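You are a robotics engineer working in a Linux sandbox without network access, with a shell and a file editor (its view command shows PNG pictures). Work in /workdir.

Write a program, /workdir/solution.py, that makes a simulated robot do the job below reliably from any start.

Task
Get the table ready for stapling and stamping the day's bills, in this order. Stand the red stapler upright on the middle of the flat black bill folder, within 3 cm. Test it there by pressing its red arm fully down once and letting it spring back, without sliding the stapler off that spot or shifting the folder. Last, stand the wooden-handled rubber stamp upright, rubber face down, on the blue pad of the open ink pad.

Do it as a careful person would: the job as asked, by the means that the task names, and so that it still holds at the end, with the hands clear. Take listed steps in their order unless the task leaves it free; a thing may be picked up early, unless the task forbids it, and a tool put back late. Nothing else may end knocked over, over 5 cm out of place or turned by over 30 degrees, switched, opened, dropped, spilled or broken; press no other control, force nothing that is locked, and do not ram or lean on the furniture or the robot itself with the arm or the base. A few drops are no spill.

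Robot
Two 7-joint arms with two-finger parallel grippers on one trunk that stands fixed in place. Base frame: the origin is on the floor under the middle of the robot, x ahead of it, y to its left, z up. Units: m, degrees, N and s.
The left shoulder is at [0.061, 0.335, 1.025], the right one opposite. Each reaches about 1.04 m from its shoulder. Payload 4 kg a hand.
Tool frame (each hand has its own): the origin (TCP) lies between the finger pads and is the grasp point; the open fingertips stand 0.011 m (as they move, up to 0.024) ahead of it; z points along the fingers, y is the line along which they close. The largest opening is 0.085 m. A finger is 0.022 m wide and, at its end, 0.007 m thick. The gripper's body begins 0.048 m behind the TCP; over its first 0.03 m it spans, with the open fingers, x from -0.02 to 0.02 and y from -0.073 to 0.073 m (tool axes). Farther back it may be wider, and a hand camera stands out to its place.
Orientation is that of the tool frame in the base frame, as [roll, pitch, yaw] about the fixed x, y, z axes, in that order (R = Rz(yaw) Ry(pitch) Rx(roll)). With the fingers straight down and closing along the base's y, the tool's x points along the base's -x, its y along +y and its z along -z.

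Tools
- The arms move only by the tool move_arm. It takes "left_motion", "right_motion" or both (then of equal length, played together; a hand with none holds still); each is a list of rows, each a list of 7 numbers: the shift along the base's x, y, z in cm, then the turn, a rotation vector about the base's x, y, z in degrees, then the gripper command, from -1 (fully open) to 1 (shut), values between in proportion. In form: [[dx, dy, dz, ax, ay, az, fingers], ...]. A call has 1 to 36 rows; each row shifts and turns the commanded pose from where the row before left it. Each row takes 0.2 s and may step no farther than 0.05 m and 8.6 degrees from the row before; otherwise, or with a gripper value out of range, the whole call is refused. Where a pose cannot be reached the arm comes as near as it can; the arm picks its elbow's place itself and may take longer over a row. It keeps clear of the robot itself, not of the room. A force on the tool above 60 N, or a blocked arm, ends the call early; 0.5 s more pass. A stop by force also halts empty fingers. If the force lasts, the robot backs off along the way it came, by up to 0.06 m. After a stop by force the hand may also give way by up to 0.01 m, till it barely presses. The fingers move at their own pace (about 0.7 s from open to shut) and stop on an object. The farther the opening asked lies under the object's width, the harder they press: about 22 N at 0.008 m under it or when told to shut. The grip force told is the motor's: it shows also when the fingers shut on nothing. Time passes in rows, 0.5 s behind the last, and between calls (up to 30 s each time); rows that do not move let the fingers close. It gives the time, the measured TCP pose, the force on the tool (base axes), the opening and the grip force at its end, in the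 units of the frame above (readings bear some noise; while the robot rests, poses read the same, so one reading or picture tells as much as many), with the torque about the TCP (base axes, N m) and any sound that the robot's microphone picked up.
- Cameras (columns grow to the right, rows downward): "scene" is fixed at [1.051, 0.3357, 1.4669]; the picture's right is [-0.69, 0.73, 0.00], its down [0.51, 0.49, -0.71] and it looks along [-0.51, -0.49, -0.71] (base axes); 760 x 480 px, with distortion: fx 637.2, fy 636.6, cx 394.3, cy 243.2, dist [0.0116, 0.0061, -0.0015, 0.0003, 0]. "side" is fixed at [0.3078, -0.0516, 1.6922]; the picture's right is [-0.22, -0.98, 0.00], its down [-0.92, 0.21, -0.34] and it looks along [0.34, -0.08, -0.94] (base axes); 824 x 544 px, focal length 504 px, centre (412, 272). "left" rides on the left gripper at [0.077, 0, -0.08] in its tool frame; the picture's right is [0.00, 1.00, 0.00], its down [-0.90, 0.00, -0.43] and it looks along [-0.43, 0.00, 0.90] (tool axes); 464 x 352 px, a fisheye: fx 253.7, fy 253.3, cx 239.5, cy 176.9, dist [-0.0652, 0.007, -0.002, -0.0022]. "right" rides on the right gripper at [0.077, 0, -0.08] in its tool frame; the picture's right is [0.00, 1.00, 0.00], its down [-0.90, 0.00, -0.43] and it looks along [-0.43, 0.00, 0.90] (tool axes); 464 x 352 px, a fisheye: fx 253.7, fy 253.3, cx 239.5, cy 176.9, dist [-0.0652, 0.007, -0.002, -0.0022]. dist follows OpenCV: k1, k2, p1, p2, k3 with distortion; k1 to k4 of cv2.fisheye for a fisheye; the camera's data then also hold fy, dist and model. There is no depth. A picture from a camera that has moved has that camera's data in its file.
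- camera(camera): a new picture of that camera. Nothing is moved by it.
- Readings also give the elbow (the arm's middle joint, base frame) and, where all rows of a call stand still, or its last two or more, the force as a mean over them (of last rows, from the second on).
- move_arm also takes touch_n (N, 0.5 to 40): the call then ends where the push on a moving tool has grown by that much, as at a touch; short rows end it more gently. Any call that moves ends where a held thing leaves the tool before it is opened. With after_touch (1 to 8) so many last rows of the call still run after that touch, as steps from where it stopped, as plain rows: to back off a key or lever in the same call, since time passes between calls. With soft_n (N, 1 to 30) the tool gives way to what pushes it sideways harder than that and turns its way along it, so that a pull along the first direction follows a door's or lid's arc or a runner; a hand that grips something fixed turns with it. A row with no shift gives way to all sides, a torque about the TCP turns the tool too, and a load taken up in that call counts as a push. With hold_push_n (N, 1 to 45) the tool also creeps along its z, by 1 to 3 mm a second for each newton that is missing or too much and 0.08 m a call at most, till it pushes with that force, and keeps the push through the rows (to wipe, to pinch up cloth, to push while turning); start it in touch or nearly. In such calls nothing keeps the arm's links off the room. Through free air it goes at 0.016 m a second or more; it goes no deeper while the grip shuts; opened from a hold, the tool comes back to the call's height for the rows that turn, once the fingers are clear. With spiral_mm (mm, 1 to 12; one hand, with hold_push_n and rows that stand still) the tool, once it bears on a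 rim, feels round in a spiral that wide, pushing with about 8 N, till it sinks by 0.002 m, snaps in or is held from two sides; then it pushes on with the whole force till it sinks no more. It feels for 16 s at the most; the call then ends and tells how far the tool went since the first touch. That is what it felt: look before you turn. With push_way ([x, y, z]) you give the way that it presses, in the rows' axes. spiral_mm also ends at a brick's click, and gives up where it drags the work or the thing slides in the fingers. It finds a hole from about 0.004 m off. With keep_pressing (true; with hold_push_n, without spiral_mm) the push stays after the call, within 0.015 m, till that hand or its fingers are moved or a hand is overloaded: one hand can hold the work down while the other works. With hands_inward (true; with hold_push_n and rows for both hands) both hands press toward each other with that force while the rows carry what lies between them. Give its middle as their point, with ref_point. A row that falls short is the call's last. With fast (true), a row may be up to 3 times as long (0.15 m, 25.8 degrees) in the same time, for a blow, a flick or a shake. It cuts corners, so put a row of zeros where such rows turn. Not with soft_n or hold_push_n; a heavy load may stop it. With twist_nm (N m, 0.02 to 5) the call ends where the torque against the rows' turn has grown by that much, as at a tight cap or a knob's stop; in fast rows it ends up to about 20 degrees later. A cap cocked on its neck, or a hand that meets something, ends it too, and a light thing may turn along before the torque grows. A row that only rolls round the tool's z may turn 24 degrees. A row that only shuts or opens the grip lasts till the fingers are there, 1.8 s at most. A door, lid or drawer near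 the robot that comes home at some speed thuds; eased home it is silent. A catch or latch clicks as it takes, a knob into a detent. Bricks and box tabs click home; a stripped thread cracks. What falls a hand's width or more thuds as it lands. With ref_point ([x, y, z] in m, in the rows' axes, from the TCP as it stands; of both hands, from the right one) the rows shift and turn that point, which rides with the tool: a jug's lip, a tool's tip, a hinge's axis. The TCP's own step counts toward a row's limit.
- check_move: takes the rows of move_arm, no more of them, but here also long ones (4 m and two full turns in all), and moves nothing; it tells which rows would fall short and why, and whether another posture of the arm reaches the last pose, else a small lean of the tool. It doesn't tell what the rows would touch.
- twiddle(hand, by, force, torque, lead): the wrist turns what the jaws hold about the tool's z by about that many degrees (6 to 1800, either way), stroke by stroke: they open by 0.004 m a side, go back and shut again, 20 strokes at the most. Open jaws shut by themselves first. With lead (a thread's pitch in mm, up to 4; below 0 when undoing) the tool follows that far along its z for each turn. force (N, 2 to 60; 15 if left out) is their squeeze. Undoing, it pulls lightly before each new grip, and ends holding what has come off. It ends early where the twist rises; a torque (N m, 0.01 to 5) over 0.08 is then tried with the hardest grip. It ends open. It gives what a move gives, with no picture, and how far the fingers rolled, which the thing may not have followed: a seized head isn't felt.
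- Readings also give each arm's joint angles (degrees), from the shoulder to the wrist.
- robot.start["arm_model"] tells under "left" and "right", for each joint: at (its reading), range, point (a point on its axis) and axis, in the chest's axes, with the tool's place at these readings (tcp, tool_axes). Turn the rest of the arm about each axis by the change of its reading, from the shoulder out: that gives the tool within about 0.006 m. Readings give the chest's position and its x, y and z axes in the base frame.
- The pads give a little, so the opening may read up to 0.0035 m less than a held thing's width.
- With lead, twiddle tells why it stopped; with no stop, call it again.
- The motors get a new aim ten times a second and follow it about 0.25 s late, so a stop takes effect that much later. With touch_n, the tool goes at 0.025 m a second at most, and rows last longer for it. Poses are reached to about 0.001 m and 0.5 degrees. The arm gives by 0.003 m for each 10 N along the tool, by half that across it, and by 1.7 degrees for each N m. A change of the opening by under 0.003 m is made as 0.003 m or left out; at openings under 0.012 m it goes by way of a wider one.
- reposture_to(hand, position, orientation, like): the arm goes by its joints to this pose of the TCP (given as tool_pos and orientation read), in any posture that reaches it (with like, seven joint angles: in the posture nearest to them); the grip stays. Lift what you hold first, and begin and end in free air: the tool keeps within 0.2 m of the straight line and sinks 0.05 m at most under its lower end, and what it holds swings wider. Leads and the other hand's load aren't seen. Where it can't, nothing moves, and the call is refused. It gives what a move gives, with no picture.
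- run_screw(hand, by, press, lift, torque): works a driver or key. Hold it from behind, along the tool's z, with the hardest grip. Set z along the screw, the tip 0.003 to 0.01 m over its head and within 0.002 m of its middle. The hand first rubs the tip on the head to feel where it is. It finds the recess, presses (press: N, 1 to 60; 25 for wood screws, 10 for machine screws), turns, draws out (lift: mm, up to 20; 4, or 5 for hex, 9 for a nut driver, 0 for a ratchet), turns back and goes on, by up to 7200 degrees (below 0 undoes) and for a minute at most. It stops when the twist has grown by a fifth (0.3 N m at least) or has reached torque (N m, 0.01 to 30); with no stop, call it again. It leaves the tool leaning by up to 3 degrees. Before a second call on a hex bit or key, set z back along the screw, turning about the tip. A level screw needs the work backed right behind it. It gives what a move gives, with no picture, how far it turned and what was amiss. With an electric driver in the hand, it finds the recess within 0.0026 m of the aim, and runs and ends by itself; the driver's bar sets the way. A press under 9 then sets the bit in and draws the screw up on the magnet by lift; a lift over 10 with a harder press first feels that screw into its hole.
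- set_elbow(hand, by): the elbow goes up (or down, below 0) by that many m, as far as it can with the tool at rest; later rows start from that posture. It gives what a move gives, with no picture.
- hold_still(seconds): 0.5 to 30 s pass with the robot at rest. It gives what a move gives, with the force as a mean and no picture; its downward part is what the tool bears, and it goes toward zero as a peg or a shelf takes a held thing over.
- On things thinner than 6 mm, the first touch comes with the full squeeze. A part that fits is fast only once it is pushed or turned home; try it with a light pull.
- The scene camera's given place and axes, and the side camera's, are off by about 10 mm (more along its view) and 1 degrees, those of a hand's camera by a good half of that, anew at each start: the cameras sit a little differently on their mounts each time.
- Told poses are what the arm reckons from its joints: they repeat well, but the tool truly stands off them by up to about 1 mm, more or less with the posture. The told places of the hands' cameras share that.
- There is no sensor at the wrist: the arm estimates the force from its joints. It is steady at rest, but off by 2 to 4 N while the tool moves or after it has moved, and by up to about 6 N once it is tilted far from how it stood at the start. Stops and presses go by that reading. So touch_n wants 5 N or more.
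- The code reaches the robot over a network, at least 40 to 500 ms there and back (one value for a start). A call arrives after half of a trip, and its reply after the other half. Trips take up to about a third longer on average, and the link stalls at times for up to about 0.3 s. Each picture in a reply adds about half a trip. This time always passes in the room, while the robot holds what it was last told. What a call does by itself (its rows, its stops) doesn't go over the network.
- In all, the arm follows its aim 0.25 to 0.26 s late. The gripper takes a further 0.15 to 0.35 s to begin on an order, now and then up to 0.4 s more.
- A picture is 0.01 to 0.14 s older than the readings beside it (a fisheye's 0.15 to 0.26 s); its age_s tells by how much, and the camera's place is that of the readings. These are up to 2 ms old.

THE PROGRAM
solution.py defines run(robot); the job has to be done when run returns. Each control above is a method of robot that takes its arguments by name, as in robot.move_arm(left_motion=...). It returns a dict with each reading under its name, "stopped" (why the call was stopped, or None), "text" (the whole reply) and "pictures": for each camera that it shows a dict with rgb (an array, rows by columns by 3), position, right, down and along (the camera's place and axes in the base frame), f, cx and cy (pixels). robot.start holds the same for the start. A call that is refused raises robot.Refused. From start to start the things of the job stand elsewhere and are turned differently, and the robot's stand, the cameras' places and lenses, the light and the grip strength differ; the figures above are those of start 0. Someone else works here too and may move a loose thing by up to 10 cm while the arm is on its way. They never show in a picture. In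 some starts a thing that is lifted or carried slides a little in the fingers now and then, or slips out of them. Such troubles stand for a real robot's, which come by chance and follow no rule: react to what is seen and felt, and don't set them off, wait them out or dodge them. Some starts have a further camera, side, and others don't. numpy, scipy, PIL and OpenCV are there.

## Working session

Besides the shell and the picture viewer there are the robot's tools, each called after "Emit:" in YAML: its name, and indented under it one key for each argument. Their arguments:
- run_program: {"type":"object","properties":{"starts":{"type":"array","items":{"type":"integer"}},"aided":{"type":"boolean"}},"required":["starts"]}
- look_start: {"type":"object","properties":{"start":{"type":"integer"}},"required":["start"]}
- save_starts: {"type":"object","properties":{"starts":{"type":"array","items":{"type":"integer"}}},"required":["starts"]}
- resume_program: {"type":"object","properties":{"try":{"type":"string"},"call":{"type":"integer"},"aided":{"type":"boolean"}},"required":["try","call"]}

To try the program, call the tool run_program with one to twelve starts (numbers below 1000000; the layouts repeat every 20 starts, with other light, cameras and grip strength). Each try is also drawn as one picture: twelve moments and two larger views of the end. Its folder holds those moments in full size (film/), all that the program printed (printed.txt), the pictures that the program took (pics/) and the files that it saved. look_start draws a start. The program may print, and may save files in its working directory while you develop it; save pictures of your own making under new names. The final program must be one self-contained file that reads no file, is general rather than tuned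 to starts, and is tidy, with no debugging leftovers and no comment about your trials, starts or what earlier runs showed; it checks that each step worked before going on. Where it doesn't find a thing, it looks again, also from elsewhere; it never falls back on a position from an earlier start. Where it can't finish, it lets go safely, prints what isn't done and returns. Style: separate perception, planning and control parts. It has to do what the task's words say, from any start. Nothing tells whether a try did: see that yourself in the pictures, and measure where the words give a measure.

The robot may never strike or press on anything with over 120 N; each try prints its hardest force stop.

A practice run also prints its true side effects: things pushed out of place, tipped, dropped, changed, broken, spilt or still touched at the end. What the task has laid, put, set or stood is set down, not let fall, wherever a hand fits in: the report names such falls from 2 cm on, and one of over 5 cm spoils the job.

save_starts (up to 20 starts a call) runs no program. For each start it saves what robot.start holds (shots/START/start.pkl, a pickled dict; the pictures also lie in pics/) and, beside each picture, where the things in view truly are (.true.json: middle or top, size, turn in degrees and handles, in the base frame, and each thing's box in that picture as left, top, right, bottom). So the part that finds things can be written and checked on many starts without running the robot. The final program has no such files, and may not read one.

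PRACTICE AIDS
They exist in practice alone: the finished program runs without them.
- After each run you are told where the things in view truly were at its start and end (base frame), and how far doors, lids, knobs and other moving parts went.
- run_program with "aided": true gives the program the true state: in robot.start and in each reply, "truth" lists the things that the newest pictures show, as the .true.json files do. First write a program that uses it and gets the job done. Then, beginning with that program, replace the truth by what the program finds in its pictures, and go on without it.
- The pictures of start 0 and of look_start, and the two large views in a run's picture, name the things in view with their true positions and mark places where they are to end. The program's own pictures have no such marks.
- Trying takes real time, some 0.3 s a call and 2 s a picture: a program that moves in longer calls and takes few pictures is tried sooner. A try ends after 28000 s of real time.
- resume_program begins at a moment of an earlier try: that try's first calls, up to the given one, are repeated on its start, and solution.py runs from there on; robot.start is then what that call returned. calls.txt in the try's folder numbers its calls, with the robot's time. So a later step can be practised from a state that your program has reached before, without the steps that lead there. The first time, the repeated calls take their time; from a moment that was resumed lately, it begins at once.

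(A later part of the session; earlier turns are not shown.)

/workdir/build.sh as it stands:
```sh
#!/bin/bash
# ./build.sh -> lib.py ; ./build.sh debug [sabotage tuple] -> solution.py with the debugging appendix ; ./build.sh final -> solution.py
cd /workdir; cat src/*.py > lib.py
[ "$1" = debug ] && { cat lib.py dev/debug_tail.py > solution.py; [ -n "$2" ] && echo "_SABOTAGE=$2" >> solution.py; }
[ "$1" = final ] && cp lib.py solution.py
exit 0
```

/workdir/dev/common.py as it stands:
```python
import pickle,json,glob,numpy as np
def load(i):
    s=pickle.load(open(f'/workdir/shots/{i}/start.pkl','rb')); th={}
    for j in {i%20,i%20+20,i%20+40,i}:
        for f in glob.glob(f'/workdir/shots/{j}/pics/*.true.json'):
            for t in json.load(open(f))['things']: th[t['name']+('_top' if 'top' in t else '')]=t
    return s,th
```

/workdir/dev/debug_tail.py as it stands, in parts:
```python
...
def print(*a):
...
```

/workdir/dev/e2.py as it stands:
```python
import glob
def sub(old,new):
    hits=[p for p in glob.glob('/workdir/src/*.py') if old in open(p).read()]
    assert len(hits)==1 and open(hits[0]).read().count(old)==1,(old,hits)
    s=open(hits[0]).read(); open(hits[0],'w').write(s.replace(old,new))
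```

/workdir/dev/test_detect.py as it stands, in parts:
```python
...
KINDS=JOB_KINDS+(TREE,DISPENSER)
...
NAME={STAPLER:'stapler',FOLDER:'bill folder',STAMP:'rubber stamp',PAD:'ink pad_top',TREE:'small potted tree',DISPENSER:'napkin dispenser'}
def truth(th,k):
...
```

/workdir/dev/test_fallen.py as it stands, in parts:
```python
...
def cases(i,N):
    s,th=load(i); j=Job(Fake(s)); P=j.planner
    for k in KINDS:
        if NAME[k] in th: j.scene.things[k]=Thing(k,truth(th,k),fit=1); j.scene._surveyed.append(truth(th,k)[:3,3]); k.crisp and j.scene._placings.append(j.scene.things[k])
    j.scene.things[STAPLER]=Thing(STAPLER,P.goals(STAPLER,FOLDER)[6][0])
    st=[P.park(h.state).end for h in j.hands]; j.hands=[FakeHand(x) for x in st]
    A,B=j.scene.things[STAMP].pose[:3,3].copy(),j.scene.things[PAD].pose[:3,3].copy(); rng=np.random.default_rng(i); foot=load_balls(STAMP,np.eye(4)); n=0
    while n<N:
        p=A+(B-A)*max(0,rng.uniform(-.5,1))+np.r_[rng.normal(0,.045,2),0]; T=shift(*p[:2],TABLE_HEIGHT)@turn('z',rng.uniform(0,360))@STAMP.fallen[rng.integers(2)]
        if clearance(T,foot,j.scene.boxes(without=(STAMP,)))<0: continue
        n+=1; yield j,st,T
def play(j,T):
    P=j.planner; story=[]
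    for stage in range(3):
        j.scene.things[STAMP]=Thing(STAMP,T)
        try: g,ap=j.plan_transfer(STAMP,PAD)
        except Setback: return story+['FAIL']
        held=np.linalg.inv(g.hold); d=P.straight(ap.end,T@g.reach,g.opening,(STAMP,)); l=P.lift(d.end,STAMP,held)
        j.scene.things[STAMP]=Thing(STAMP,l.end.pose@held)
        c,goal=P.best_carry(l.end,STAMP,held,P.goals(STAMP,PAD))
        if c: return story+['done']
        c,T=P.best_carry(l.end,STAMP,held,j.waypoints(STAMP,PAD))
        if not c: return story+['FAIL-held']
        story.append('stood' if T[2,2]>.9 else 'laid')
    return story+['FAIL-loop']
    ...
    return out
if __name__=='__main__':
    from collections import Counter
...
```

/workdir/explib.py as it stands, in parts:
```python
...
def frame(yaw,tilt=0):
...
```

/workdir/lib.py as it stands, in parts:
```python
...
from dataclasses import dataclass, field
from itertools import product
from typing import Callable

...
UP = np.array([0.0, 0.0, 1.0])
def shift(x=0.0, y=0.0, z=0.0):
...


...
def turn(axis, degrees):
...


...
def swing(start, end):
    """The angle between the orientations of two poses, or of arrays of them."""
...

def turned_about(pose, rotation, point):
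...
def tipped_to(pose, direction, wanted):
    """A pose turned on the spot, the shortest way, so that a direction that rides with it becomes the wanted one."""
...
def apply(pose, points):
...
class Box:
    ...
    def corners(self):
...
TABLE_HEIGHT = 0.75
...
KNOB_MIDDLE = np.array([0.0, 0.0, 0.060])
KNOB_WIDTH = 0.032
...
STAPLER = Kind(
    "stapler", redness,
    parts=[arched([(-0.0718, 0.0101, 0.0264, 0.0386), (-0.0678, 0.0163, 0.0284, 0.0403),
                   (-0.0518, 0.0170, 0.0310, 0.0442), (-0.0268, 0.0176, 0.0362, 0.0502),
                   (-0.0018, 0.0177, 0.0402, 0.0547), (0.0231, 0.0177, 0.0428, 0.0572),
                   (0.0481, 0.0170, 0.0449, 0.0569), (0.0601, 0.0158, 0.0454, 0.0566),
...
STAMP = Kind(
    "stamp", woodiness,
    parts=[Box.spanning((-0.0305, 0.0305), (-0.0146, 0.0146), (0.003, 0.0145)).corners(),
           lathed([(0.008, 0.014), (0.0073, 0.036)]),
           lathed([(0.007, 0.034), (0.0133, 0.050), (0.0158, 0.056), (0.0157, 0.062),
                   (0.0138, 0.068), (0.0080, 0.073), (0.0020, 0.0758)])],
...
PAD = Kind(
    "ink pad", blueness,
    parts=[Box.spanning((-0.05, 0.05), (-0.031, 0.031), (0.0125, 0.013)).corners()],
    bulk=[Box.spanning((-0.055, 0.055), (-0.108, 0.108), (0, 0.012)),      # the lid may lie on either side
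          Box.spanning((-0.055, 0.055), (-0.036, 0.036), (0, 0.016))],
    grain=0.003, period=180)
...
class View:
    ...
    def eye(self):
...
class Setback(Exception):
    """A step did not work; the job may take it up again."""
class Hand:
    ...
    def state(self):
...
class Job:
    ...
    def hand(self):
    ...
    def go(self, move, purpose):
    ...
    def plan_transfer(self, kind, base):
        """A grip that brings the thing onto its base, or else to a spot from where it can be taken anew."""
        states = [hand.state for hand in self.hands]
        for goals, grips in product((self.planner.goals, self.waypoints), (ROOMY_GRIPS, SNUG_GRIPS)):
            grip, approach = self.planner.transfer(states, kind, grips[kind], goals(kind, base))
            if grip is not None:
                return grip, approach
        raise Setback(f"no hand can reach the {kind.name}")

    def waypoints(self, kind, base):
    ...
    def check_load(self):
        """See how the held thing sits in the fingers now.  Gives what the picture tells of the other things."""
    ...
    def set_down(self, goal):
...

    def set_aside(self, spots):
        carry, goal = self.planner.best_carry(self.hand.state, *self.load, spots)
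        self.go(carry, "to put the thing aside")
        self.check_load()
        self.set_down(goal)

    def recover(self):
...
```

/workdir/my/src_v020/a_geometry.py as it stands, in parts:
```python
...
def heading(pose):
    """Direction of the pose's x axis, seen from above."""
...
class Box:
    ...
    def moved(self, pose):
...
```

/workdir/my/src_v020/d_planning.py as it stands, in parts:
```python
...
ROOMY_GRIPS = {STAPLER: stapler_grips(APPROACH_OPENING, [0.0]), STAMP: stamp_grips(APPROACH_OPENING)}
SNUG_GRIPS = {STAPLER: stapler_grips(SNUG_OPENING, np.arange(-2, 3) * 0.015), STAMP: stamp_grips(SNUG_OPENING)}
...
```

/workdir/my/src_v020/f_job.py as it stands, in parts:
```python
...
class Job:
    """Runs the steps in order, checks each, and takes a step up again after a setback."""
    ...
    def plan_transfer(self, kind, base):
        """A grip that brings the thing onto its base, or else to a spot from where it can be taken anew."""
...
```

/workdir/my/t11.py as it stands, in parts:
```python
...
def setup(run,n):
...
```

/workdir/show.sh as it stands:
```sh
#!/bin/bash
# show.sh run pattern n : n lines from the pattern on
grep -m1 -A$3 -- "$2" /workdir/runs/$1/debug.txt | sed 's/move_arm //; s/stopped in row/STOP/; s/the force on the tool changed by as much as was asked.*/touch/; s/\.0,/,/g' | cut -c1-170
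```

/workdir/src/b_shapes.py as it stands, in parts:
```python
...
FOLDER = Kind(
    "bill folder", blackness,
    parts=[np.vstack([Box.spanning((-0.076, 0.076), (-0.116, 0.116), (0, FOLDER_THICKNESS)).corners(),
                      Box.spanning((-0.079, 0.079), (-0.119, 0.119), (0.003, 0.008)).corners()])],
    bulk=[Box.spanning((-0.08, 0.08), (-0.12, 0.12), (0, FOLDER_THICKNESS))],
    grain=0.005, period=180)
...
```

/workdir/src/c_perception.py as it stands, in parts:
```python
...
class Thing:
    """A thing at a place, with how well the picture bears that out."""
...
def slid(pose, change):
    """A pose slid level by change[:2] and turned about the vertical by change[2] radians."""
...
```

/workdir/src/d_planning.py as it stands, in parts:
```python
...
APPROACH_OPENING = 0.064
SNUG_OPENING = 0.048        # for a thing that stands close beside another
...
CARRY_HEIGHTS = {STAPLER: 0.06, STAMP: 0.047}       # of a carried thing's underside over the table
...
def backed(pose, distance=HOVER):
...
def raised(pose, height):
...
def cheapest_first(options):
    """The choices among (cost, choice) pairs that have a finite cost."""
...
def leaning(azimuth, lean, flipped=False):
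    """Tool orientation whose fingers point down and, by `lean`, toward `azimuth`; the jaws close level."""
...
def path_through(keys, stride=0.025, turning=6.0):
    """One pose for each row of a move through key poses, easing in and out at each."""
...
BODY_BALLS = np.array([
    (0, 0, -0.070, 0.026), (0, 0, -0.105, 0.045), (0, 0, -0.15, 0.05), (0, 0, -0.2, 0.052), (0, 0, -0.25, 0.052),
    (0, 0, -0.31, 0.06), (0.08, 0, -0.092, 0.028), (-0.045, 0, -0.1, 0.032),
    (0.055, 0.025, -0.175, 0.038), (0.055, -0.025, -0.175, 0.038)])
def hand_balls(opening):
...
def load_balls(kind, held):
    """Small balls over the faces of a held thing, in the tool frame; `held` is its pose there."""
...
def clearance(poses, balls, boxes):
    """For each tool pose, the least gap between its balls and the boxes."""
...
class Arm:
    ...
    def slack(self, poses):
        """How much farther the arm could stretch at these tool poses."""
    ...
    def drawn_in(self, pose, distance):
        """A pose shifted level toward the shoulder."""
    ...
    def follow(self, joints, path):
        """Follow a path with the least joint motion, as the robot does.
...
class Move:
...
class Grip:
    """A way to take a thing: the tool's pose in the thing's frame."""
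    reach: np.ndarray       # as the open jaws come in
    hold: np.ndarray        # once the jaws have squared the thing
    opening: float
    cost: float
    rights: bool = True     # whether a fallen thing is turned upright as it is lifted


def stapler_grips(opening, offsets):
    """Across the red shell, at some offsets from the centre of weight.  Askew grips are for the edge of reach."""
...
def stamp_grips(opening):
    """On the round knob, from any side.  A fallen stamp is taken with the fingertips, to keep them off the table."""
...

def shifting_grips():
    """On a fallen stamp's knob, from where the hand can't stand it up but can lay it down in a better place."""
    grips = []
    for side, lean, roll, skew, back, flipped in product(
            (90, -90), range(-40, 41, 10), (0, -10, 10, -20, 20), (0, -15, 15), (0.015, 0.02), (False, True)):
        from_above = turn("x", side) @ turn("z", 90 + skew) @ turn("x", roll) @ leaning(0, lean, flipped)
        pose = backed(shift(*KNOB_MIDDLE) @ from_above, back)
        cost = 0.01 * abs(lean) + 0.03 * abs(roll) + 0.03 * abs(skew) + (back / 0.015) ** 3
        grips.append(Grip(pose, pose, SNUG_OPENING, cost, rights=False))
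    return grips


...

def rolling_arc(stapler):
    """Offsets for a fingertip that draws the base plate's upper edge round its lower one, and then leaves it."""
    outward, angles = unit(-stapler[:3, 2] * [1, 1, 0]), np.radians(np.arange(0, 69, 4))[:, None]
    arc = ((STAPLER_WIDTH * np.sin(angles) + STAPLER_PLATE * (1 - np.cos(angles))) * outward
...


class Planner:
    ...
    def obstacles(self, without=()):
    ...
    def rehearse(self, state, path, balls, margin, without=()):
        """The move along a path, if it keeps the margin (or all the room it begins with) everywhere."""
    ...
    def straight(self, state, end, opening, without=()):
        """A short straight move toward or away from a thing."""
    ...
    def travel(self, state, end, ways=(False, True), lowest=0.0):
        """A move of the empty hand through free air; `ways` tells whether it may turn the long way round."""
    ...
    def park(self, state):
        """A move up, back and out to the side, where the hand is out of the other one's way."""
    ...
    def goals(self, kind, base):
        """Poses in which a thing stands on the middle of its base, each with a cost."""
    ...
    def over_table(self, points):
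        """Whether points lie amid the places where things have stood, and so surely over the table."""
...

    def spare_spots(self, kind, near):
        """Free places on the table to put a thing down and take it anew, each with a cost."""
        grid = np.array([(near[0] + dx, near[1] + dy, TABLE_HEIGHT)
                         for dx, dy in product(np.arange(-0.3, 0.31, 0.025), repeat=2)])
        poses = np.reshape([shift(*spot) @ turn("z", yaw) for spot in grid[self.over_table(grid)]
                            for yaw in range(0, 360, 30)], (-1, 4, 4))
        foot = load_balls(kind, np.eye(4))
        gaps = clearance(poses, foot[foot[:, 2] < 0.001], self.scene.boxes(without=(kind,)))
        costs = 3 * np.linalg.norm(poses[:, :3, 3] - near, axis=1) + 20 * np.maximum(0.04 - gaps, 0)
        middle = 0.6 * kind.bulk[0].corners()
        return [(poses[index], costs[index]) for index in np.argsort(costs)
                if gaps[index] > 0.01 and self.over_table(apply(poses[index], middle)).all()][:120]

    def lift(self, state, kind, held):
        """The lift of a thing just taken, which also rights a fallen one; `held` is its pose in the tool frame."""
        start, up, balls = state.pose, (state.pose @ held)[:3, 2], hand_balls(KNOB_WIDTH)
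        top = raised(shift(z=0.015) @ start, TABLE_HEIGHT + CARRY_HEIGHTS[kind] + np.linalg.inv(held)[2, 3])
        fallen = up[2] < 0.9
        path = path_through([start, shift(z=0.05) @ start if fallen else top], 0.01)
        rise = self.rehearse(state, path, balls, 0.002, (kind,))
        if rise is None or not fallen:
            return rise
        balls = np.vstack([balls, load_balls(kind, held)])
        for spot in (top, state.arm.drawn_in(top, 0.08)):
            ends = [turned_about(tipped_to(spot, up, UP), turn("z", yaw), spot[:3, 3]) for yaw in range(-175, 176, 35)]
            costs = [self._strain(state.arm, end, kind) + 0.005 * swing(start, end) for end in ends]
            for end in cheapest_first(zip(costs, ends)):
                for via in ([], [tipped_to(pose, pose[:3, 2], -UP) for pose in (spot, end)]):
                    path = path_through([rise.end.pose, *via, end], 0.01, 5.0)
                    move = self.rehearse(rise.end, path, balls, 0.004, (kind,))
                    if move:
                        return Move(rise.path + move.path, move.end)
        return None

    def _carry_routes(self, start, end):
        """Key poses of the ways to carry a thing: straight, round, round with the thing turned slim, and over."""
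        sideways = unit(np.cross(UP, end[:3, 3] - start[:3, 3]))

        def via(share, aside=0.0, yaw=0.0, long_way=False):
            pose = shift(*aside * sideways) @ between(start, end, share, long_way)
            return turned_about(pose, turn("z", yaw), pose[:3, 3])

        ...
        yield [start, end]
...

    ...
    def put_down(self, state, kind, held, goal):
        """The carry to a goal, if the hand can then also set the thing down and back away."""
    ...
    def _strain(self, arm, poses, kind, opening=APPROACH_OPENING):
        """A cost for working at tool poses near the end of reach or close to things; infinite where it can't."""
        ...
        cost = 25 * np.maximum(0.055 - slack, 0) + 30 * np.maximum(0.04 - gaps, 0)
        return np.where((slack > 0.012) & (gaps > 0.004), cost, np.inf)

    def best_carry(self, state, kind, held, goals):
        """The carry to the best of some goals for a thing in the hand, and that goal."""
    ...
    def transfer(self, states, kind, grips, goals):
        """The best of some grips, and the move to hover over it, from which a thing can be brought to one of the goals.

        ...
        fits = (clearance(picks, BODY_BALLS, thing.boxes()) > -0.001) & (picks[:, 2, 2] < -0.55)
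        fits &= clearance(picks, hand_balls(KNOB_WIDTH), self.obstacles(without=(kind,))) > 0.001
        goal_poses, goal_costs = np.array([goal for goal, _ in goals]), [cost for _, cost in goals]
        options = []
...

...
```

```bash
cd /workdir && export OMP_NUM_THREADS=1 OPENBLAS_NUM_THREADS=1 && python3 - <<'E'
import sys; sys.path.insert(0,'dev')
from e2 import sub
sub("""    cost: float
    rights: bool = True     # whether a fallen thing is turned upright as it is lifted
""","""    cost: float
""")
s=open('src/d_planning.py').read()
a=s.index('def shifting_grips():'); b=s.index('def rolling_arc')
s=s[:a]+'''def awkward_grips():
    """On a fallen stamp's knob, also askew and from the block's side, where the hand can only lay it down again."""
    grips = []
    for side, lean, roll, skew, back, flipped in product(
            (90, -90), range(-40, 41, 10), (0, -10, 10, -20, 20), (0, -15, 15), (0.015, 0.02), (False, True)):
        from_above = turn("x", side) @ turn("z", 90 + skew) @ turn("x", roll) @ leaning(0, lean, flipped)
        pose = backed(shift(*KNOB_MIDDLE) @ from_above, back)
        cost = 0.01 * abs(lean) + 0.03 * abs(roll) + 0.03 * abs(skew) + (back / 0.015) ** 3
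        grips.append(Grip(pose, pose, SNUG_OPENING, cost))
    return grips


GRIP_SETS = {STAPLER: [stapler_grips(APPROACH_OPENING, [0.0]), stapler_grips(SNUG_OPENING, np.arange(-2, 3) * 0.015)],
             STAMP: [stamp_grips(APPROACH_OPENING), stamp_grips(SNUG_OPENING), awkward_grips()]}


'''+s[b:]
a=s.index('    def spare_spots(self'); b=s.index('    def _carry_routes')
s=s[:a]+'''    def spare_spots(self, kind, near):
        """Lists of free places on the table, with costs, to put a thing down and take it anew: upright, or as it lies."""
        thing, boxes, balls = self.scene.things[kind], self.scene.boxes(without=(kind,)), load_balls(kind, np.eye(4))
        grid = np.array([(near[0] + dx, near[1] + dy, TABLE_HEIGHT)
                         for dx, dy in product(np.arange(-0.3, 0.31, 0.025), repeat=2)])
        spots = np.reshape([shift(*spot) @ turn("z", yaw) for spot in grid[self.over_table(grid)]
                            for yaw in range(0, 360, 30)], (-1, 4, 4))

        def ranked(rest, added_costs):
            poses, underside = spots @ rest, balls[apply(rest, balls[:, :3])[:, 2] < 0.003]
            gaps = clearance(poses, underside, boxes)
            costs = 3 * np.linalg.norm(spots[:, :3, 3] - near, axis=1) + 20 * np.maximum(0.04 - gaps, 0) + added_costs
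            middle = 0.6 * kind.bulk[0].corners()
            return [(poses[index], costs[index]) for index in np.argsort(costs)
                    if gaps[index] > 0.01 and self.over_table(apply(poses[index], middle)).all()][:120]

        yield ranked(np.eye(4), 0.0)
        if kind is STAMP and thing.lying:
            rest = max(kind.fallen, key=lambda rest: rest[2, :3] @ thing.pose[2, :3])
            next_grip = backed(shift(*KNOB_MIDDLE) @ leaning(-90 * np.sign(rest[2, 1]), 50), 0.015)
            room = clearance(spots @ rest @ next_grip, BODY_BALLS, boxes)
            knob_ahead = (spots @ rest)[:, 0, 2]
            yield ranked(rest, 30 * np.maximum(0.05 - room, 0) + 0.5 * knob_ahead)

    def lift(self, state, kind, held):
        """The lift of a thing just taken, which rights a fallen one if it can; `held` is its pose in the tool frame."""
        start, up, balls = state.pose, (state.pose @ held)[:3, 2], hand_balls(KNOB_WIDTH)
        top = raised(shift(z=0.015) @ start, TABLE_HEIGHT + CARRY_HEIGHTS[kind] + np.linalg.inv(held)[2, 3])
        fallen = up[2] < 0.9
        path = path_through([start, shift(z=0.05) @ start if fallen else top], 0.01)
        rise = self.rehearse(state, path, balls, 0.002, (kind,))
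        if rise is None or not fallen:
            return rise
        balls = np.vstack([balls, load_balls(kind, held)])
        for spot in (top, state.arm.drawn_in(top, 0.08)):
            ends = [turned_about(tipped_to(spot, up, UP), turn("z", yaw), spot[:3, 3]) for yaw in range(-175, 176, 35)]
            costs = [self._strain(state.arm, end, kind) + 0.005 * swing(start, end) for end in ends]
            for end in cheapest_first(zip(costs, ends)):
                for via in ([], [tipped_to(pose, pose[:3, 2], -UP) for pose in (spot, end)]):
                    path = path_through([rise.end.pose, *via, end], 0.01, 5.0)
                    move = self.rehearse(rise.end, path, balls, 0.004, (kind,))
                    if move:
                        return Move(rise.path + move.path, move.end)
        return rise

'''+s[b:]
open('src/d_planning.py','w').write(s)
sub("""        return np.where((slack > 0.012) & (gaps > 0.004), cost, np.inf)
""","""        return np.where((slack > 0.012) & (gaps > 0.004) & (poses[..., 2, 2] < -0.1), cost, np.inf)
""")
sub("""        for goals, grips in product((self.planner.goals, self.waypoints), (ROOMY_GRIPS, SNUG_GRIPS)):
            grip, approach = self.planner.transfer(states, kind, grips[kind], goals(kind, base))
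            if grip is not None:
                return grip, approach
""","""        for goals in chain([self.planner.goals(kind, base)], self.waypoints(kind, base)):
            for grips in GRIP_SETS[kind]:
                grip, approach = self.planner.transfer(states, kind, grips, goals)
                if grip is not None:
                    return grip, approach
""")
sub("from itertools import product\n","from itertools import chain, product\n")
sub("""    def set_aside(self, spots):
        carry, goal = self.planner.best_carry(self.hand.state, *self.load, spots)
        self.go(carry, "to put the thing aside")
        self.check_load()
        self.set_down(goal)
""","""    def set_aside(self, spot_lists):
        for spots in spot_lists:
            carry, goal = self.planner.best_carry(self.hand.state, *self.load, spots)
            if carry is not None:
                self.hand.follow(carry.path)
                self.check_load()
                return self.set_down(goal)
        raise Setback("there is no clear way to put the thing aside")
""")
E
python3 - <<'E'
p='/workdir/dev/test_fallen.py'; s=open(p).read()
s=s.replace("""        c,T=P.best_carry(l.end,STAMP,held,j.waypoints(STAMP,PAD))
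""","""        for spots in j.waypoints(STAMP,PAD):
            c,T=P.best_carry(l.end,STAMP,held,spots)
            if c: break
""").replace("""    j.scene.things[STAPLER]=Thing""","""    j.scene._toward_lid=5*j.scene.things[PAD].pose[:3,1]
    j.scene.things[STAPLER]=Thing""")
open(p,'w').write(s)
E
./build.sh; python3 - <<'E'
from lib import *
for rest in STAMP.fallen:
    g=backed(shift(*KNOB_MIDDLE) @ leaning(-90 * np.sign(rest[2, 1]), 50), 0.015); print(np.round((rest@g)[:3,2],2), np.round(rest[:3,2],2))
    P=rest@np.array([g.reach for g in GRIP_SETS[STAMP][2]]); print((P[:,2,2]<-.55).sum(),len(P))
E
time timeout 570 python3 dev/test_fallen.py 0 20 6
```

```text
[ 0.    0.64 -0.77] [ 0. -1.  0.]
540 1080
[ 0.   -0.64 -0.77] [0. 1. 0.]
540 1080
0.0 FAIL knob(0.958,-0.073) points -60 near ink pad 0.023 1s
4.2 FAIL knob(0.745,-0.135) points -90 near ink pad 0.034 44s
10.0 done knob(0.790,-0.011) points -117 near ink pad 0.070 45s
14.0 FAIL knob(0.869,-0.010) points -102 near ink pad 0.033 2s
14.1 FAIL knob(1.018,-0.066) points -37 near ink pad 0.060 1s
14.2 FAIL knob(0.896,-0.017) points -36 near ink pad 0.033 1s
15.2 stood done knob(0.804,-0.008) points 173 near ink pad 0.052 92s
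15.4 stood done knob(0.750,0.016) points -120 near ink pad 0.067 52s
16.2 FAIL knob(0.861,-0.057) points -18 near ink pad 0.021 1s
18.1 FAIL-held knob(0.661,-0.097) points -99 near ink pad 0.053 18s
18.3 FAIL-held knob(0.622,-0.105) points -135 near napkin dispenser 0.086 12s
Counter({'done': 75, 'laid done': 21, 'stood done': 14, 'FAIL': 6, 'laid stood done': 2, 'FAIL-held': 2}) mean time 5.3973735809326175
real	6m33.987s
user	10m47.609s
sys	0m1.075s
```

```bash
cd /workdir && export OMP_NUM_THREADS=1 OPENBLAS_NUM_THREADS=1 && cat > my/t23.py <<'E'
import sys; sys.path.insert(0,'dev')
from test_fallen import *
def fmt(T): return f"({T[0,3]:.3f},{T[1,3]:.3f},{T[2,3]:.3f}) az{np.degrees(np.arctan2(T[1,2],T[0,2])):.0f} lean{np.degrees(np.arccos(-T[2,2].clip(-1,1))):.0f} hd{heading(T):.0f}"
def dbg(code):
    i,n=map(int,code.split('.')); j,st,T=list(cases(i,n+1))[-1]; P=j.planner; j.scene.things[STAMP]=thing=Thing(STAMP,T); o=[code]
    for grips in GRIP_SETS[STAMP]:
        picks=T@np.array([g.reach for g in grips]); a=(clearance(picks,BODY_BALLS,thing.boxes())>-.001)&(picks[:,2,2]<-.55); c=clearance(picks,hand_balls(KNOB_WIDTH),P.obstacles(without=(STAMP,)))>.001
        o.append(f' fits {a.sum()} {(a&c).sum()} '+' '.join(f'{s.arm.side} strain ok {(a&c&np.isfinite(P._strain(s.arm,picks,STAMP,grips[0].opening))).sum()} best slack {s.arm.slack(picks[a&c]).max() if (a&c).any() else 0:.3f}' for s in st))
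    try: g,ap=j.plan_transfer(STAMP,PAD)
    except Setback:
        grips=GRIP_SETS[STAMP][2]; k=0
        for s in st:
            for m in np.flatnonzero(a&c&np.isfinite(P._strain(s.arm,picks,STAMP,grips[0].opening)))[::7][:10]:
                g=grips[m]; ap=P.travel(s,backed(picks[m])); d=ap and P.straight(ap.end,picks[m],g.opening,(STAMP,)); l=d and P.lift(d.end,STAMP,np.linalg.inv(g.hold))
                o.append(f'   {s.arm.side} {fmt(picks[m])} {bool(ap)} {bool(d)} {bool(l)} '+(fmt(l.end.pose) if l else ''))
        return '\n'.join(o)
    held=np.linalg.inv(g.hold); d=P.straight(ap.end,T@g.reach,g.opening,(STAMP,)); l=P.lift(d.end,STAMP,held)
    o.append(f' {ap.end.arm.side} pick {fmt(T@g.reach)} lifted {fmt(l.end.pose)} up {(l.end.pose@held)[2,2]:.2f} joints {np.round(np.degrees(l.end.joints))}')
    for when in (0,1):
        if when: j.scene.things[STAMP]=Thing(STAMP,l.end.pose@held)
        for spots in j.waypoints(STAMP,PAD):
            places=np.array([x for x,_ in spots])@g.hold; costs=P._strain(ap.end.arm,places,STAMP)+[c for _,c in spots]+.005*swing(l.end.pose,places)
            for m in np.argsort(costs)[:min(12,np.isfinite(costs).sum())]:
                cr=P.carry(l.end,STAMP,held,spots[m][0]); o.append(f'   {when} {fmt(places[m])} {costs[m]:.2f} {bool(cr)} {bool(cr and P.put_down(l.end,STAMP,held,spots[m][0]))}')
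    return '\n'.join(o)
if __name__=='__main__':
    for o in Pool(2).imap(dbg,sys.argv[1:]): print(o)
E
timeout 560 python3 my/t23.py 18.1 4.2 14.0 16.2 14.2
```

```text
18.1
 fits 144 7 left strain ok 0 best slack -0.034 right strain ok 3 best slack 0.110
 fits 144 7 left strain ok 0 best slack -0.034 right strain ok 3 best slack 0.110
 fits 540 236 left strain ok 101 best slack 0.175 right strain ok 98 best slack 0.201
 right pick (0.661,-0.100,0.781) az81 lean10 hd81 lifted (0.588,-0.128,0.860) az-64 lean80 hd116 up 1.00 joints [ 49.  74.  -3.  63.  67. 100.  38.]
   0 (0.613,-0.090,0.813) az-60 lean80 hd120 0.91 True False
   0 (0.588,-0.090,0.813) az-60 lean80 hd120 1.31 True False
   0 (0.588,-0.065,0.813) az-60 lean80 hd120 1.75 True False
   0 (0.604,-0.049,0.781) az-60 lean10 hd-60 0.66 True True
   0 (0.604,-0.024,0.781) az-60 lean10 hd-60 0.72 True True
   0 (0.617,0.064,0.781) az-30 lean10 hd-30 0.73 False False
   0 (0.604,0.001,0.781) az-60 lean10 hd-60 0.79 True True
   0 (0.617,0.039,0.781) az-30 lean10 hd-30 0.79 False False
   0 (0.592,0.089,0.781) az-30 lean10 hd-30 0.80 False False
   0 (0.567,0.089,0.781) az-30 lean10 hd-30 0.80 False False
   0 (0.617,0.031,0.781) az30 lean10 hd30 0.83 True True
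   0 (0.592,0.064,0.781) az-30 lean10 hd-30 0.86 False False
   0 (0.604,0.026,0.781) az-60 lean10 hd-60 0.87 True True
   0 (0.579,0.026,0.781) az-60 lean10 hd-60 0.87 False False
   0 (0.567,0.114,0.781) az-30 lean10 hd-30 0.88 False False
   1 (0.625,-0.091,0.813) az-60 lean80 hd120 0.91 True False
   1 (0.600,-0.091,0.813) az-60 lean80 hd120 1.12 True False
   1 (0.600,-0.066,0.813) az-60 lean80 hd120 1.65 True False
4.2
 fits 144 31 left strain ok 0 best slack -0.068 right strain ok 22 best slack 0.121
 fits 144 31 left strain ok 0 best slack -0.068 right strain ok 22 best slack 0.121
 fits 540 348 left strain ok 40 best slack 0.091 right strain ok 133 best slack 0.143
   left (0.738,-0.132,0.785) az-27 lean22 hd87 True False False 
   left (0.741,-0.131,0.780) az-49 lean22 hd-79 True False False 
   left (0.737,-0.130,0.784) az-32 lean28 hd98 True False False 
   left (0.742,-0.125,0.783) az-73 lean31 hd-96 True False False 
   left (0.736,-0.127,0.782) az-44 lean36 hd94 True False False 
   left (0.744,-0.122,0.781) az-87 lean41 hd-67 True False False 
   right (0.745,-0.145,0.777) az90 lean40 hd90 False False False 
   right (0.744,-0.148,0.781) az87 lean41 hd-113 False False False 
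   right (0.743,-0.143,0.779) az75 lean30 hd75 True False False 
   right (0.742,-0.145,0.783) az73 lean31 hd-84 False False False 
   right (0.745,-0.140,0.780) az90 lean20 hd-90 False False False 
   right (0.742,-0.140,0.780) az65 lean22 hd94 True False False 
   right (0.740,-0.141,0.785) az50 lean22 hd-101 True False False 
   right (0.745,-0.138,0.781) az90 lean10 hd90 False False False 
   right (0.744,-0.139,0.786) az75 lean10 hd-105 False False False 
   right (0.741,-0.138,0.785) az31 lean14 hd77 False False False 
14.0
 fits 144 23 left strain ok 0 best slack -0.081 right strain ok 0 best slack 0.007
 fits 144 23 left strain ok 0 best slack -0.081 right strain ok 0 best slack 0.007
 fits 540 329 left strain ok 0 best slack 0.006 right strain ok 3 best slack 0.048
   right (0.862,-0.018,0.783) az46 lean31 hd69 True False False 
16.2
 fits 144 0 left strain ok 0 best slack 0.000 right strain ok 0 best slack 0.000
 fits 144 0 left strain ok 0 best slack 0.000 right strain ok 0 best slack 0.000
 fits 540 22 left strain ok 0 best slack -0.013 right strain ok 0 best slack -0.111
14.2
 fits 144 25 left strain ok 0 best slack -0.217 right strain ok 0 best slack -0.130
 fits 144 25 left strain ok 0 best slack -0.217 right strain ok 0 best slack -0.130
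 fits 540 336 left strain ok 20 best slack 0.042 right strain ok 4 best slack 0.025
   left (0.885,-0.013,0.782) az-20 lean36 hd118 True False False 
   left (0.887,-0.013,0.777) az-21 lean40 hd-21 True False False 
   left (0.884,-0.011,0.781) az-24 lean41 hd136 True False False 
   right (0.884,-0.019,0.782) az10 lean36 hd148 True False False 
```

```bash
cd /workdir && export OMP_NUM_THREADS=1 OPENBLAS_NUM_THREADS=1 && python3 - <<'E'
import sys; sys.path.insert(0,'dev')
from e2 import sub
s=open('src/d_planning.py').read()
a=s.index('    def spare_spots(self'); b=s.index('    def lift(self')
s=s[:a]+'''    def spare_spots(self, kind, near):
        """Lists of free poses on the table, with costs, to put a thing down and take it anew: upright, else lying."""
        boxes, balls = self.scene.boxes(without=(kind,)), load_balls(kind, np.eye(4))
        grid = np.array([(near[0] + dx, near[1] + dy, TABLE_HEIGHT)
                         for dx, dy in product(np.arange(-0.3, 0.31, 0.025), repeat=2)])
        spots = np.reshape([shift(*spot) @ turn("z", yaw) for spot in grid[self.over_table(grid)]
                            for yaw in range(0, 360, 30)], (-1, 4, 4))

        def ranked(rest, added_costs=0.0):
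            poses, underside = spots @ rest, balls[apply(rest, balls[:, :3])[:, 2] < 0.003]
            gaps = clearance(poses, underside, boxes)
            costs = 3 * np.linalg.norm(spots[:, :3, 3] - near, axis=1) + 20 * np.maximum(0.04 - gaps, 0) + added_costs
            middle = 0.6 * kind.bulk[0].corners()
            return [(poses[index], costs[index]) for index in np.argsort(costs)
                    if gaps[index] > 0.01 and self.over_table(apply(poses[index], middle)).all()][:120]

        def lying(rest):
            """A stamp is best laid with its knob toward the robot and with room for a hand that slants over it."""
            next_grip = shift(*KNOB_MIDDLE) @ leaning(-90 * np.sign(rest[2, 1]), 50)
            room = clearance(spots @ rest @ next_grip, BODY_BALLS, boxes)
            return ranked(rest, 30 * np.maximum(0.05 - room, 0) + 0.5 * (spots @ rest)[:, 0, 2])

        yield ranked(np.eye(4))
        if kind is STAMP:
            yield [spot for rest in kind.fallen for spot in lying(rest)]

'''+s[b:]
open('src/d_planning.py','w').write(s)
sub("""        fits &= clearance(picks, hand_balls(KNOB_WIDTH), self.obstacles(without=(kind,))) > 0.001
""","""        for width, margin in ((opening, 0.002), (KNOB_WIDTH, 0.001)):
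            fits[fits] = clearance(picks[fits], hand_balls(width), self.obstacles(without=(kind,))) > margin
""")
E
./build.sh; time timeout 575 python3 dev/test_fallen.py 0 20 6
```

```text
0.0 FAIL knob(0.958,-0.073) points -60 near ink pad 0.023 1s
4.2 FAIL knob(0.745,-0.135) points -90 near ink pad 0.034 1s
14.0 FAIL knob(0.869,-0.010) points -102 near ink pad 0.033 1s
14.1 FAIL knob(1.018,-0.066) points -37 near ink pad 0.060 1s
14.2 FAIL knob(0.896,-0.017) points -36 near ink pad 0.033 1s
15.2 stood done knob(0.804,-0.008) points 173 near ink pad 0.052 85s
15.4 stood done knob(0.750,0.016) points -120 near ink pad 0.067 57s
16.2 FAIL knob(0.861,-0.057) points -18 near ink pad 0.021 1s
Counter({'done': 75, 'laid done': 23, 'stood done': 14, 'FAIL': 6, 'laid stood done': 2}) mean time 4.482722365856171
real	5m38.819s
user	8m58.022s
sys	0m1.596s
```

```bash
cd /workdir && export OMP_NUM_THREADS=1 OPENBLAS_NUM_THREADS=1 && cat > dev/test_routes.py <<'E'
"""How often the stapler is carried over something, with noise on the layouts and with the stapler moved."""
import sys,time; sys.path[:0]=['.','dev']
from test_detect import *
class Fake:
    def __init__(s,st): s.start=st
def cases(i,N):
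    s,th=load(i); rng=np.random.default_rng(i); n=0; st=None
    while n<N:
        j=Job(Fake(s)); P=j.planner
        for k in KINDS:
            if NAME[k] in th:
                T=slid(truth(th,k),np.r_[rng.normal(0,.002 if k.crisp else .007,2),0]); j.scene.things[k]=Thing(k,T,fit=1); j.scene._surveyed.append(T[:3,3]); k.crisp and j.scene._placings.append(j.scene.things[k])
        st=st or [P.park(h.state).end for h in j.hands]
        if n%2:
            d=rng.uniform(.03,.1); a=rng.uniform(0,2*np.pi); T=slid(j.scene.things[STAPLER].pose,np.r_[d*np.cos(a),d*np.sin(a),np.radians(rng.uniform(-30,30))])
            if clearance(T,load_balls(STAPLER,np.eye(4)),j.scene.boxes(without=(STAPLER,)))<.008: continue
            j.scene.things[STAPLER]=Thing(STAPLER,T,fit=1); j.scene._placings.append(j.scene.things[STAPLER])
        n+=1; yield j,st
def plan(j,st):
    P=j.planner
    for grips in GRIP_SETS[STAPLER]:
        g,ap=P.transfer(st,STAPLER,grips,P.goals(STAPLER,FOLDER))
        if g: break
    else: return None
    held=np.linalg.inv(g.hold); d=P.straight(ap.end,j.scene.things[STAPLER].pose@g.reach,g.opening,(STAPLER,)); l=P.lift(d.end,STAPLER,held)
    c,goal=P.best_carry(l.end,STAPLER,held,P.goals(STAPLER,FOLDER)); return l,held,c,goal
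def one(i):
    out=[]
    for n,(j,st) in enumerate(cases(i,int(sys.argv[2]))):
        t=time.time(); r=plan(j,st)
        out.append('FAIL' if r is None else f"{100*(max(p[2,3] for p in r[2].path)-r[0].end.pose[2,3]):.0f}[{len(r[2].path)}]{time.time()-t:.0f}s")
    return f'{i}: '+' '.join(out)
if __name__=='__main__':
    for o in Pool(2).imap(one,eval(sys.argv[1])): print(o)
E
time timeout 570 python3 dev/test_routes.py "range(20)" 8
```

```text
0: 0[16]0s 0[14]0s 0[16]0s 0[12]0s 0[16]0s 0[20]0s 0[16]0s 0[14]0s
1: 0[30]1s 0[20]0s 0[30]1s 0[14]0s 0[18]0s 0[22]3s 0[30]1s 0[18]0s
2: 0[15]1s 0[12]1s 0[15]1s 0[13]1s 0[15]1s 0[12]1s 0[15]1s 0[17]0s
3: 0[13]1s 0[13]1s 0[13]1s 0[14]1s 0[13]1s 0[19]1s 0[13]1s 0[18]1s
4: 0[15]1s 0[12]1s 0[15]1s 0[18]0s 0[15]1s 0[11]1s 0[15]1s 0[11]1s
5: 0[15]0s 0[12]1s 0[15]0s 0[14]1s 0[15]0s 0[17]1s 0[15]0s 0[11]1s
6: 7[30]2s 7[28]2s 7[30]2s 12[34]10s 7[30]2s 0[47]2s 7[30]2s 0[33]1s
7: 0[30]1s 0[29]1s 0[30]1s 0[29]1s 0[30]1s 0[22]1s 0[30]1s 0[45]2s
8: 0[15]1s 0[16]1s 0[15]1s 0[11]1s 0[15]1s 0[18]0s 0[15]1s 0[17]0s
9: 0[20]1s 0[17]1s 0[20]1s 0[24]1s 0[20]1s 0[14]1s 0[20]1s 0[15]1s
10: 0[15]1s 0[15]1s 0[15]1s 0[11]1s 0[15]1s 0[17]1s 0[15]1s 0[10]1s
11: 0[44]2s 0[45]2s 0[44]2s 0[16]0s 0[44]2s 0[30]1s 0[44]2s 0[32]1s
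12: 0[15]1s 0[13]1s 0[15]1s 0[16]1s 0[15]1s 0[18]0s 0[15]0s 0[13]1s
13: 0[15]0s 0[13]0s 0[15]0s 0[14]1s 0[15]0s 0[14]1s 0[15]0s 0[14]1s
14: 0[15]0s 0[18]0s 0[15]0s 0[15]0s 0[15]0s 0[17]0s 0[15]0s 0[18]0s
15: 0[15]1s 0[12]1s 0[15]2s 0[16]1s 0[15]2s 0[16]1s 0[15]2s 0[12]1s
16: 0[15]0s 0[13]1s 0[15]0s 0[12]0s 0[15]0s 0[13]0s 0[15]0s 0[11]1s
17: 0[15]1s 0[13]1s 0[15]1s 0[15]1s 0[15]1s 0[15]1s 0[15]1s 0[14]1s
18: 0[16]0s 0[20]0s 0[16]0s 0[15]1s 0[15]0s 0[20]0s 0[16]0s 0[15]1s
19: 0[15]1s 0[10]1s 0[15]1s 0[12]1s 0[15]1s 0[11]1s 0[15]1s 0[15]0s
real	1m5.190s
user	2m6.975s
sys	0m0.405s
```

```bash
cd /workdir && export OMP_NUM_THREADS=1 OPENBLAS_NUM_THREADS=1 && ./show.sh 014_start71 "> bring_to" 14; cat > my/t24.py <<'E'
import sys; sys.path[:0]=['dev','my']
from runs import *
from t11 import setup
from collections import Counter
for run,n in(('014_start71',26),('016_start6',26)):
    j,th=setup(run,n); P=j.planner; j0,_=setup(run,15); j.scene._placings=j0.scene._placings; j.scene._surveyed=[t.pose[:3,3] for t in j.scene.things.values() if not t.kind.crisp]
    st=j.hands[0].state; T=j.scene.things[STAPLER].pose; held=np.linalg.inv(st.pose)@T; print(run,np.round(T[:3,3],3),np.round(np.degrees(st.joints)),np.round(np.degrees(st.arm.limits[6])))
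    c,goal=P.best_carry(st,STAPLER,held,P.goals(STAPLER,FOLDER)); print('rise',max(p[2,3] for p in c.path)-st.pose[2,3],heading(goal),heading(T))
    for g,cost in P.goals(STAPLER,FOLDER):
        if np.isfinite(P._strain(st.arm,g@np.linalg.inv(held),STAPLER)):
            c=P.put_down(st,STAPLER,held,g); print('  ',round(heading(g)),c and (round(max(p[2,3] for p in c.path)-st.pose[2,3],2),len(c.path)),end='')
    print()
    end=shift(z=TABLE_HEIGHT+.06-goal[2,3])@goal@np.linalg.inv(held); sag=np.linalg.inv(st.pose)@shift(z=-.028)@st.pose@held
    balls=np.vstack([hand_balls(KNOB_WIDTH),load_balls(STAPLER,held),load_balls(STAPLER,sag)]); rows=[]
    for keys in P._carry_routes(st.pose,end):
        path=path_through(keys,.018,5.); rows.append((float(clearance(path,balls,P.obstacles((STAPLER,))).min()),st.arm.follow(st.joints,path) is not None,len(keys),np.round(keys[1][:3,3],2).tolist(),round(heading(keys[1]))))
    for r in sorted(rows,reverse=True)[:12]: print('   ',r)
E
python3 my/t24.py
```

```text
> bring_to ['stapler', 'bill folder']
> check_load []
  #26 camera left
    in hand 0.0s stapler@(0.651,0.029,0.811) h90 tilt0 fit0.87 sh0.49 m0.00 ERR(0,0,0)/-0 ttilt0 moved[0.6, 0.1, 0.6] turned[-0.5, 0.3, 0.3]
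    update 0.0s mount[0.9, -1.1, 5.1, -0.1, 0.3, -0.2]
  #27 t59.1 left n27  pos[0.4233, -0.0642, 0.8493] rpy[180, 10, 93.0] F[-1.2, 1.3, -0.1] w0.0347 g39  
> check_load []
  #28 camera left
    in hand 0.1s stapler@(0.424,-0.060,0.810) h93 tilt0 fit0.87 sh0.49 m0.00 ERR(-0,1,1)/-0 ttilt0 moved[0.1, 0, 0.6] turned[0.3, -0.2, -0.2]
    update 0.2s mount[0.9, -1.1, 5.1, -0.1, 0.3, -0.2]
      stamp@(0.579,-0.033,0.750) h35 tilt0 fit0.72 sh0.78 m0.00 ERR(0,-0,0)/1 ttilt0
> set_down ['']
  #29 t60.8 left n3  pos[0.4237, -0.0646, 0.8502] rpy[180, 10, 94.0] F[0.9, 1, -0.8] w0.0347 g39  
  #30 t63.2 left n9 {'touch_n': 5.0} pos[0.4234, -0.0652, 0.813] rpy[180, 10, 94.0] F[0, -0.4, 0.3] w0.0353 g39  
  #31 t65.2 left n18 {'touch_n': 5.0} pos[0.4242, -0.0648, 0.8068] rpy[180, 10, 93.0] F[0.4, 0.6, -0.2] w0.0353 g38 STOP 7 (left hand): touch
014_start71 [0.651 0.029 0.811] [  27.   55.   10.   55.  -19.   68. -104.] [-170.  170.]
rise 0.06999999999999995 94.0 90.0
   -176 (np.float64(0.07), 66)   -161 (np.float64(0.07), 64)   -146 (np.float64(0.07), 60)   -131 (np.float64(0.07), 58)   -116 (np.float64(0.07), 54)   -101 (np.float64(0.07), 52)   -86 (np.float64(0.07), 48)   -71 (np.float64(0.07), 46)   -56 (np.float64(0.07), 42)   -41 (np.float64(0.07), 40)   -26 (np.float64(0.07), 36)   -11 (np.float64(0.07), 34)   4 (np.float64(0.07), 30)   19 (np.float64(0.07), 28)   34 (np.float64(0.07), 26)   49 (np.float64(0.07), 26)   64 (np.float64(0.07), 26)   79 (np.float64(0.07), 26)   94 (np.float64(0.07), 26)   109 (np.float64(0.07), 26)   124 (np.float64(0.07), 26)   139 (np.float64(0.07), 76)   154 (np.float64(0.07), 72)   169 (np.float64(0.07), 70)
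    (0.018000000000000023, True, 5, [0.65, 0.03, 0.98], 90)
    (0.018000000000000023, True, 5, [0.65, 0.03, 0.92], 90)
    (0.018000000000000023, False, 5, [0.65, 0.03, 0.98], 90)
    (0.018000000000000023, False, 5, [0.65, 0.03, 0.92], 90)
    (0.018000000000000023, False, 4, [0.6, 0.05, 0.85], 170)
    (0.0066305700948338115, False, 4, [0.61, 0.04, 0.85], 170)
    (-0.0038714199781920127, True, 4, [0.6, 0.05, 0.85], 135)
    (-0.011283532354710944, True, 4, [0.6, 0.05, 0.85], 45)
    (-0.012186479378463063, True, 4, [0.6, 0.05, 0.85], 10)
    (-0.01231539246072492, True, 4, [0.63, -0.03, 0.85], 45)
    (-0.013561224347204637, False, 4, [0.61, 0.03, 0.85], 170)
    (-0.01407689822761147, True, 4, [0.61, 0.04, 0.85], 10)
016_start6 [0.669 0.09  0.81 ] [  6.  48. -21.  77.  10.  40.  20.] [-170.  170.]
rise 0.07000000000000006 140.0 135.0
   80 None   95 (np.float64(0.07), 30)   110 (np.float64(0.07), 30)   125 (np.float64(0.07), 30)   140 (np.float64(0.07), 30)   155 (np.float64(0.07), 30)   170 (np.float64(0.07), 30)   -175 (np.float64(0.07), 30)
    (0.017999999999999912, True, 5, [0.67, 0.09, 0.98], -45)
    (0.017999999999999912, True, 5, [0.67, 0.09, 0.92], -45)
    (0.017999999999999912, False, 5, [0.67, 0.09, 0.98], -45)
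    (0.017999999999999912, False, 5, [0.67, 0.09, 0.92], -45)
    (-0.002325533768831522, True, 4, [0.62, 0.05, 0.85], 35)
    (-0.004404656255057897, False, 4, [0.7, 0.03, 0.85], -90)
    (-0.014519889294082888, True, 4, [0.69, 0.04, 0.85], -90)
    (-0.015203658899272738, True, 5, [0.67, 0.09, 0.88], -45)
    (-0.015772086282180853, True, 4, [0.62, 0.05, 0.85], 0)
    (-0.015885236065559347, True, 3, [0.52, -0.11, 0.85], -42)
    (-0.016622197087107826, True, 4, [0.66, 0.04, 0.85], 0)
    (-0.016829305916104285, True, 4, [0.63, 0.05, 0.85], 35)
```

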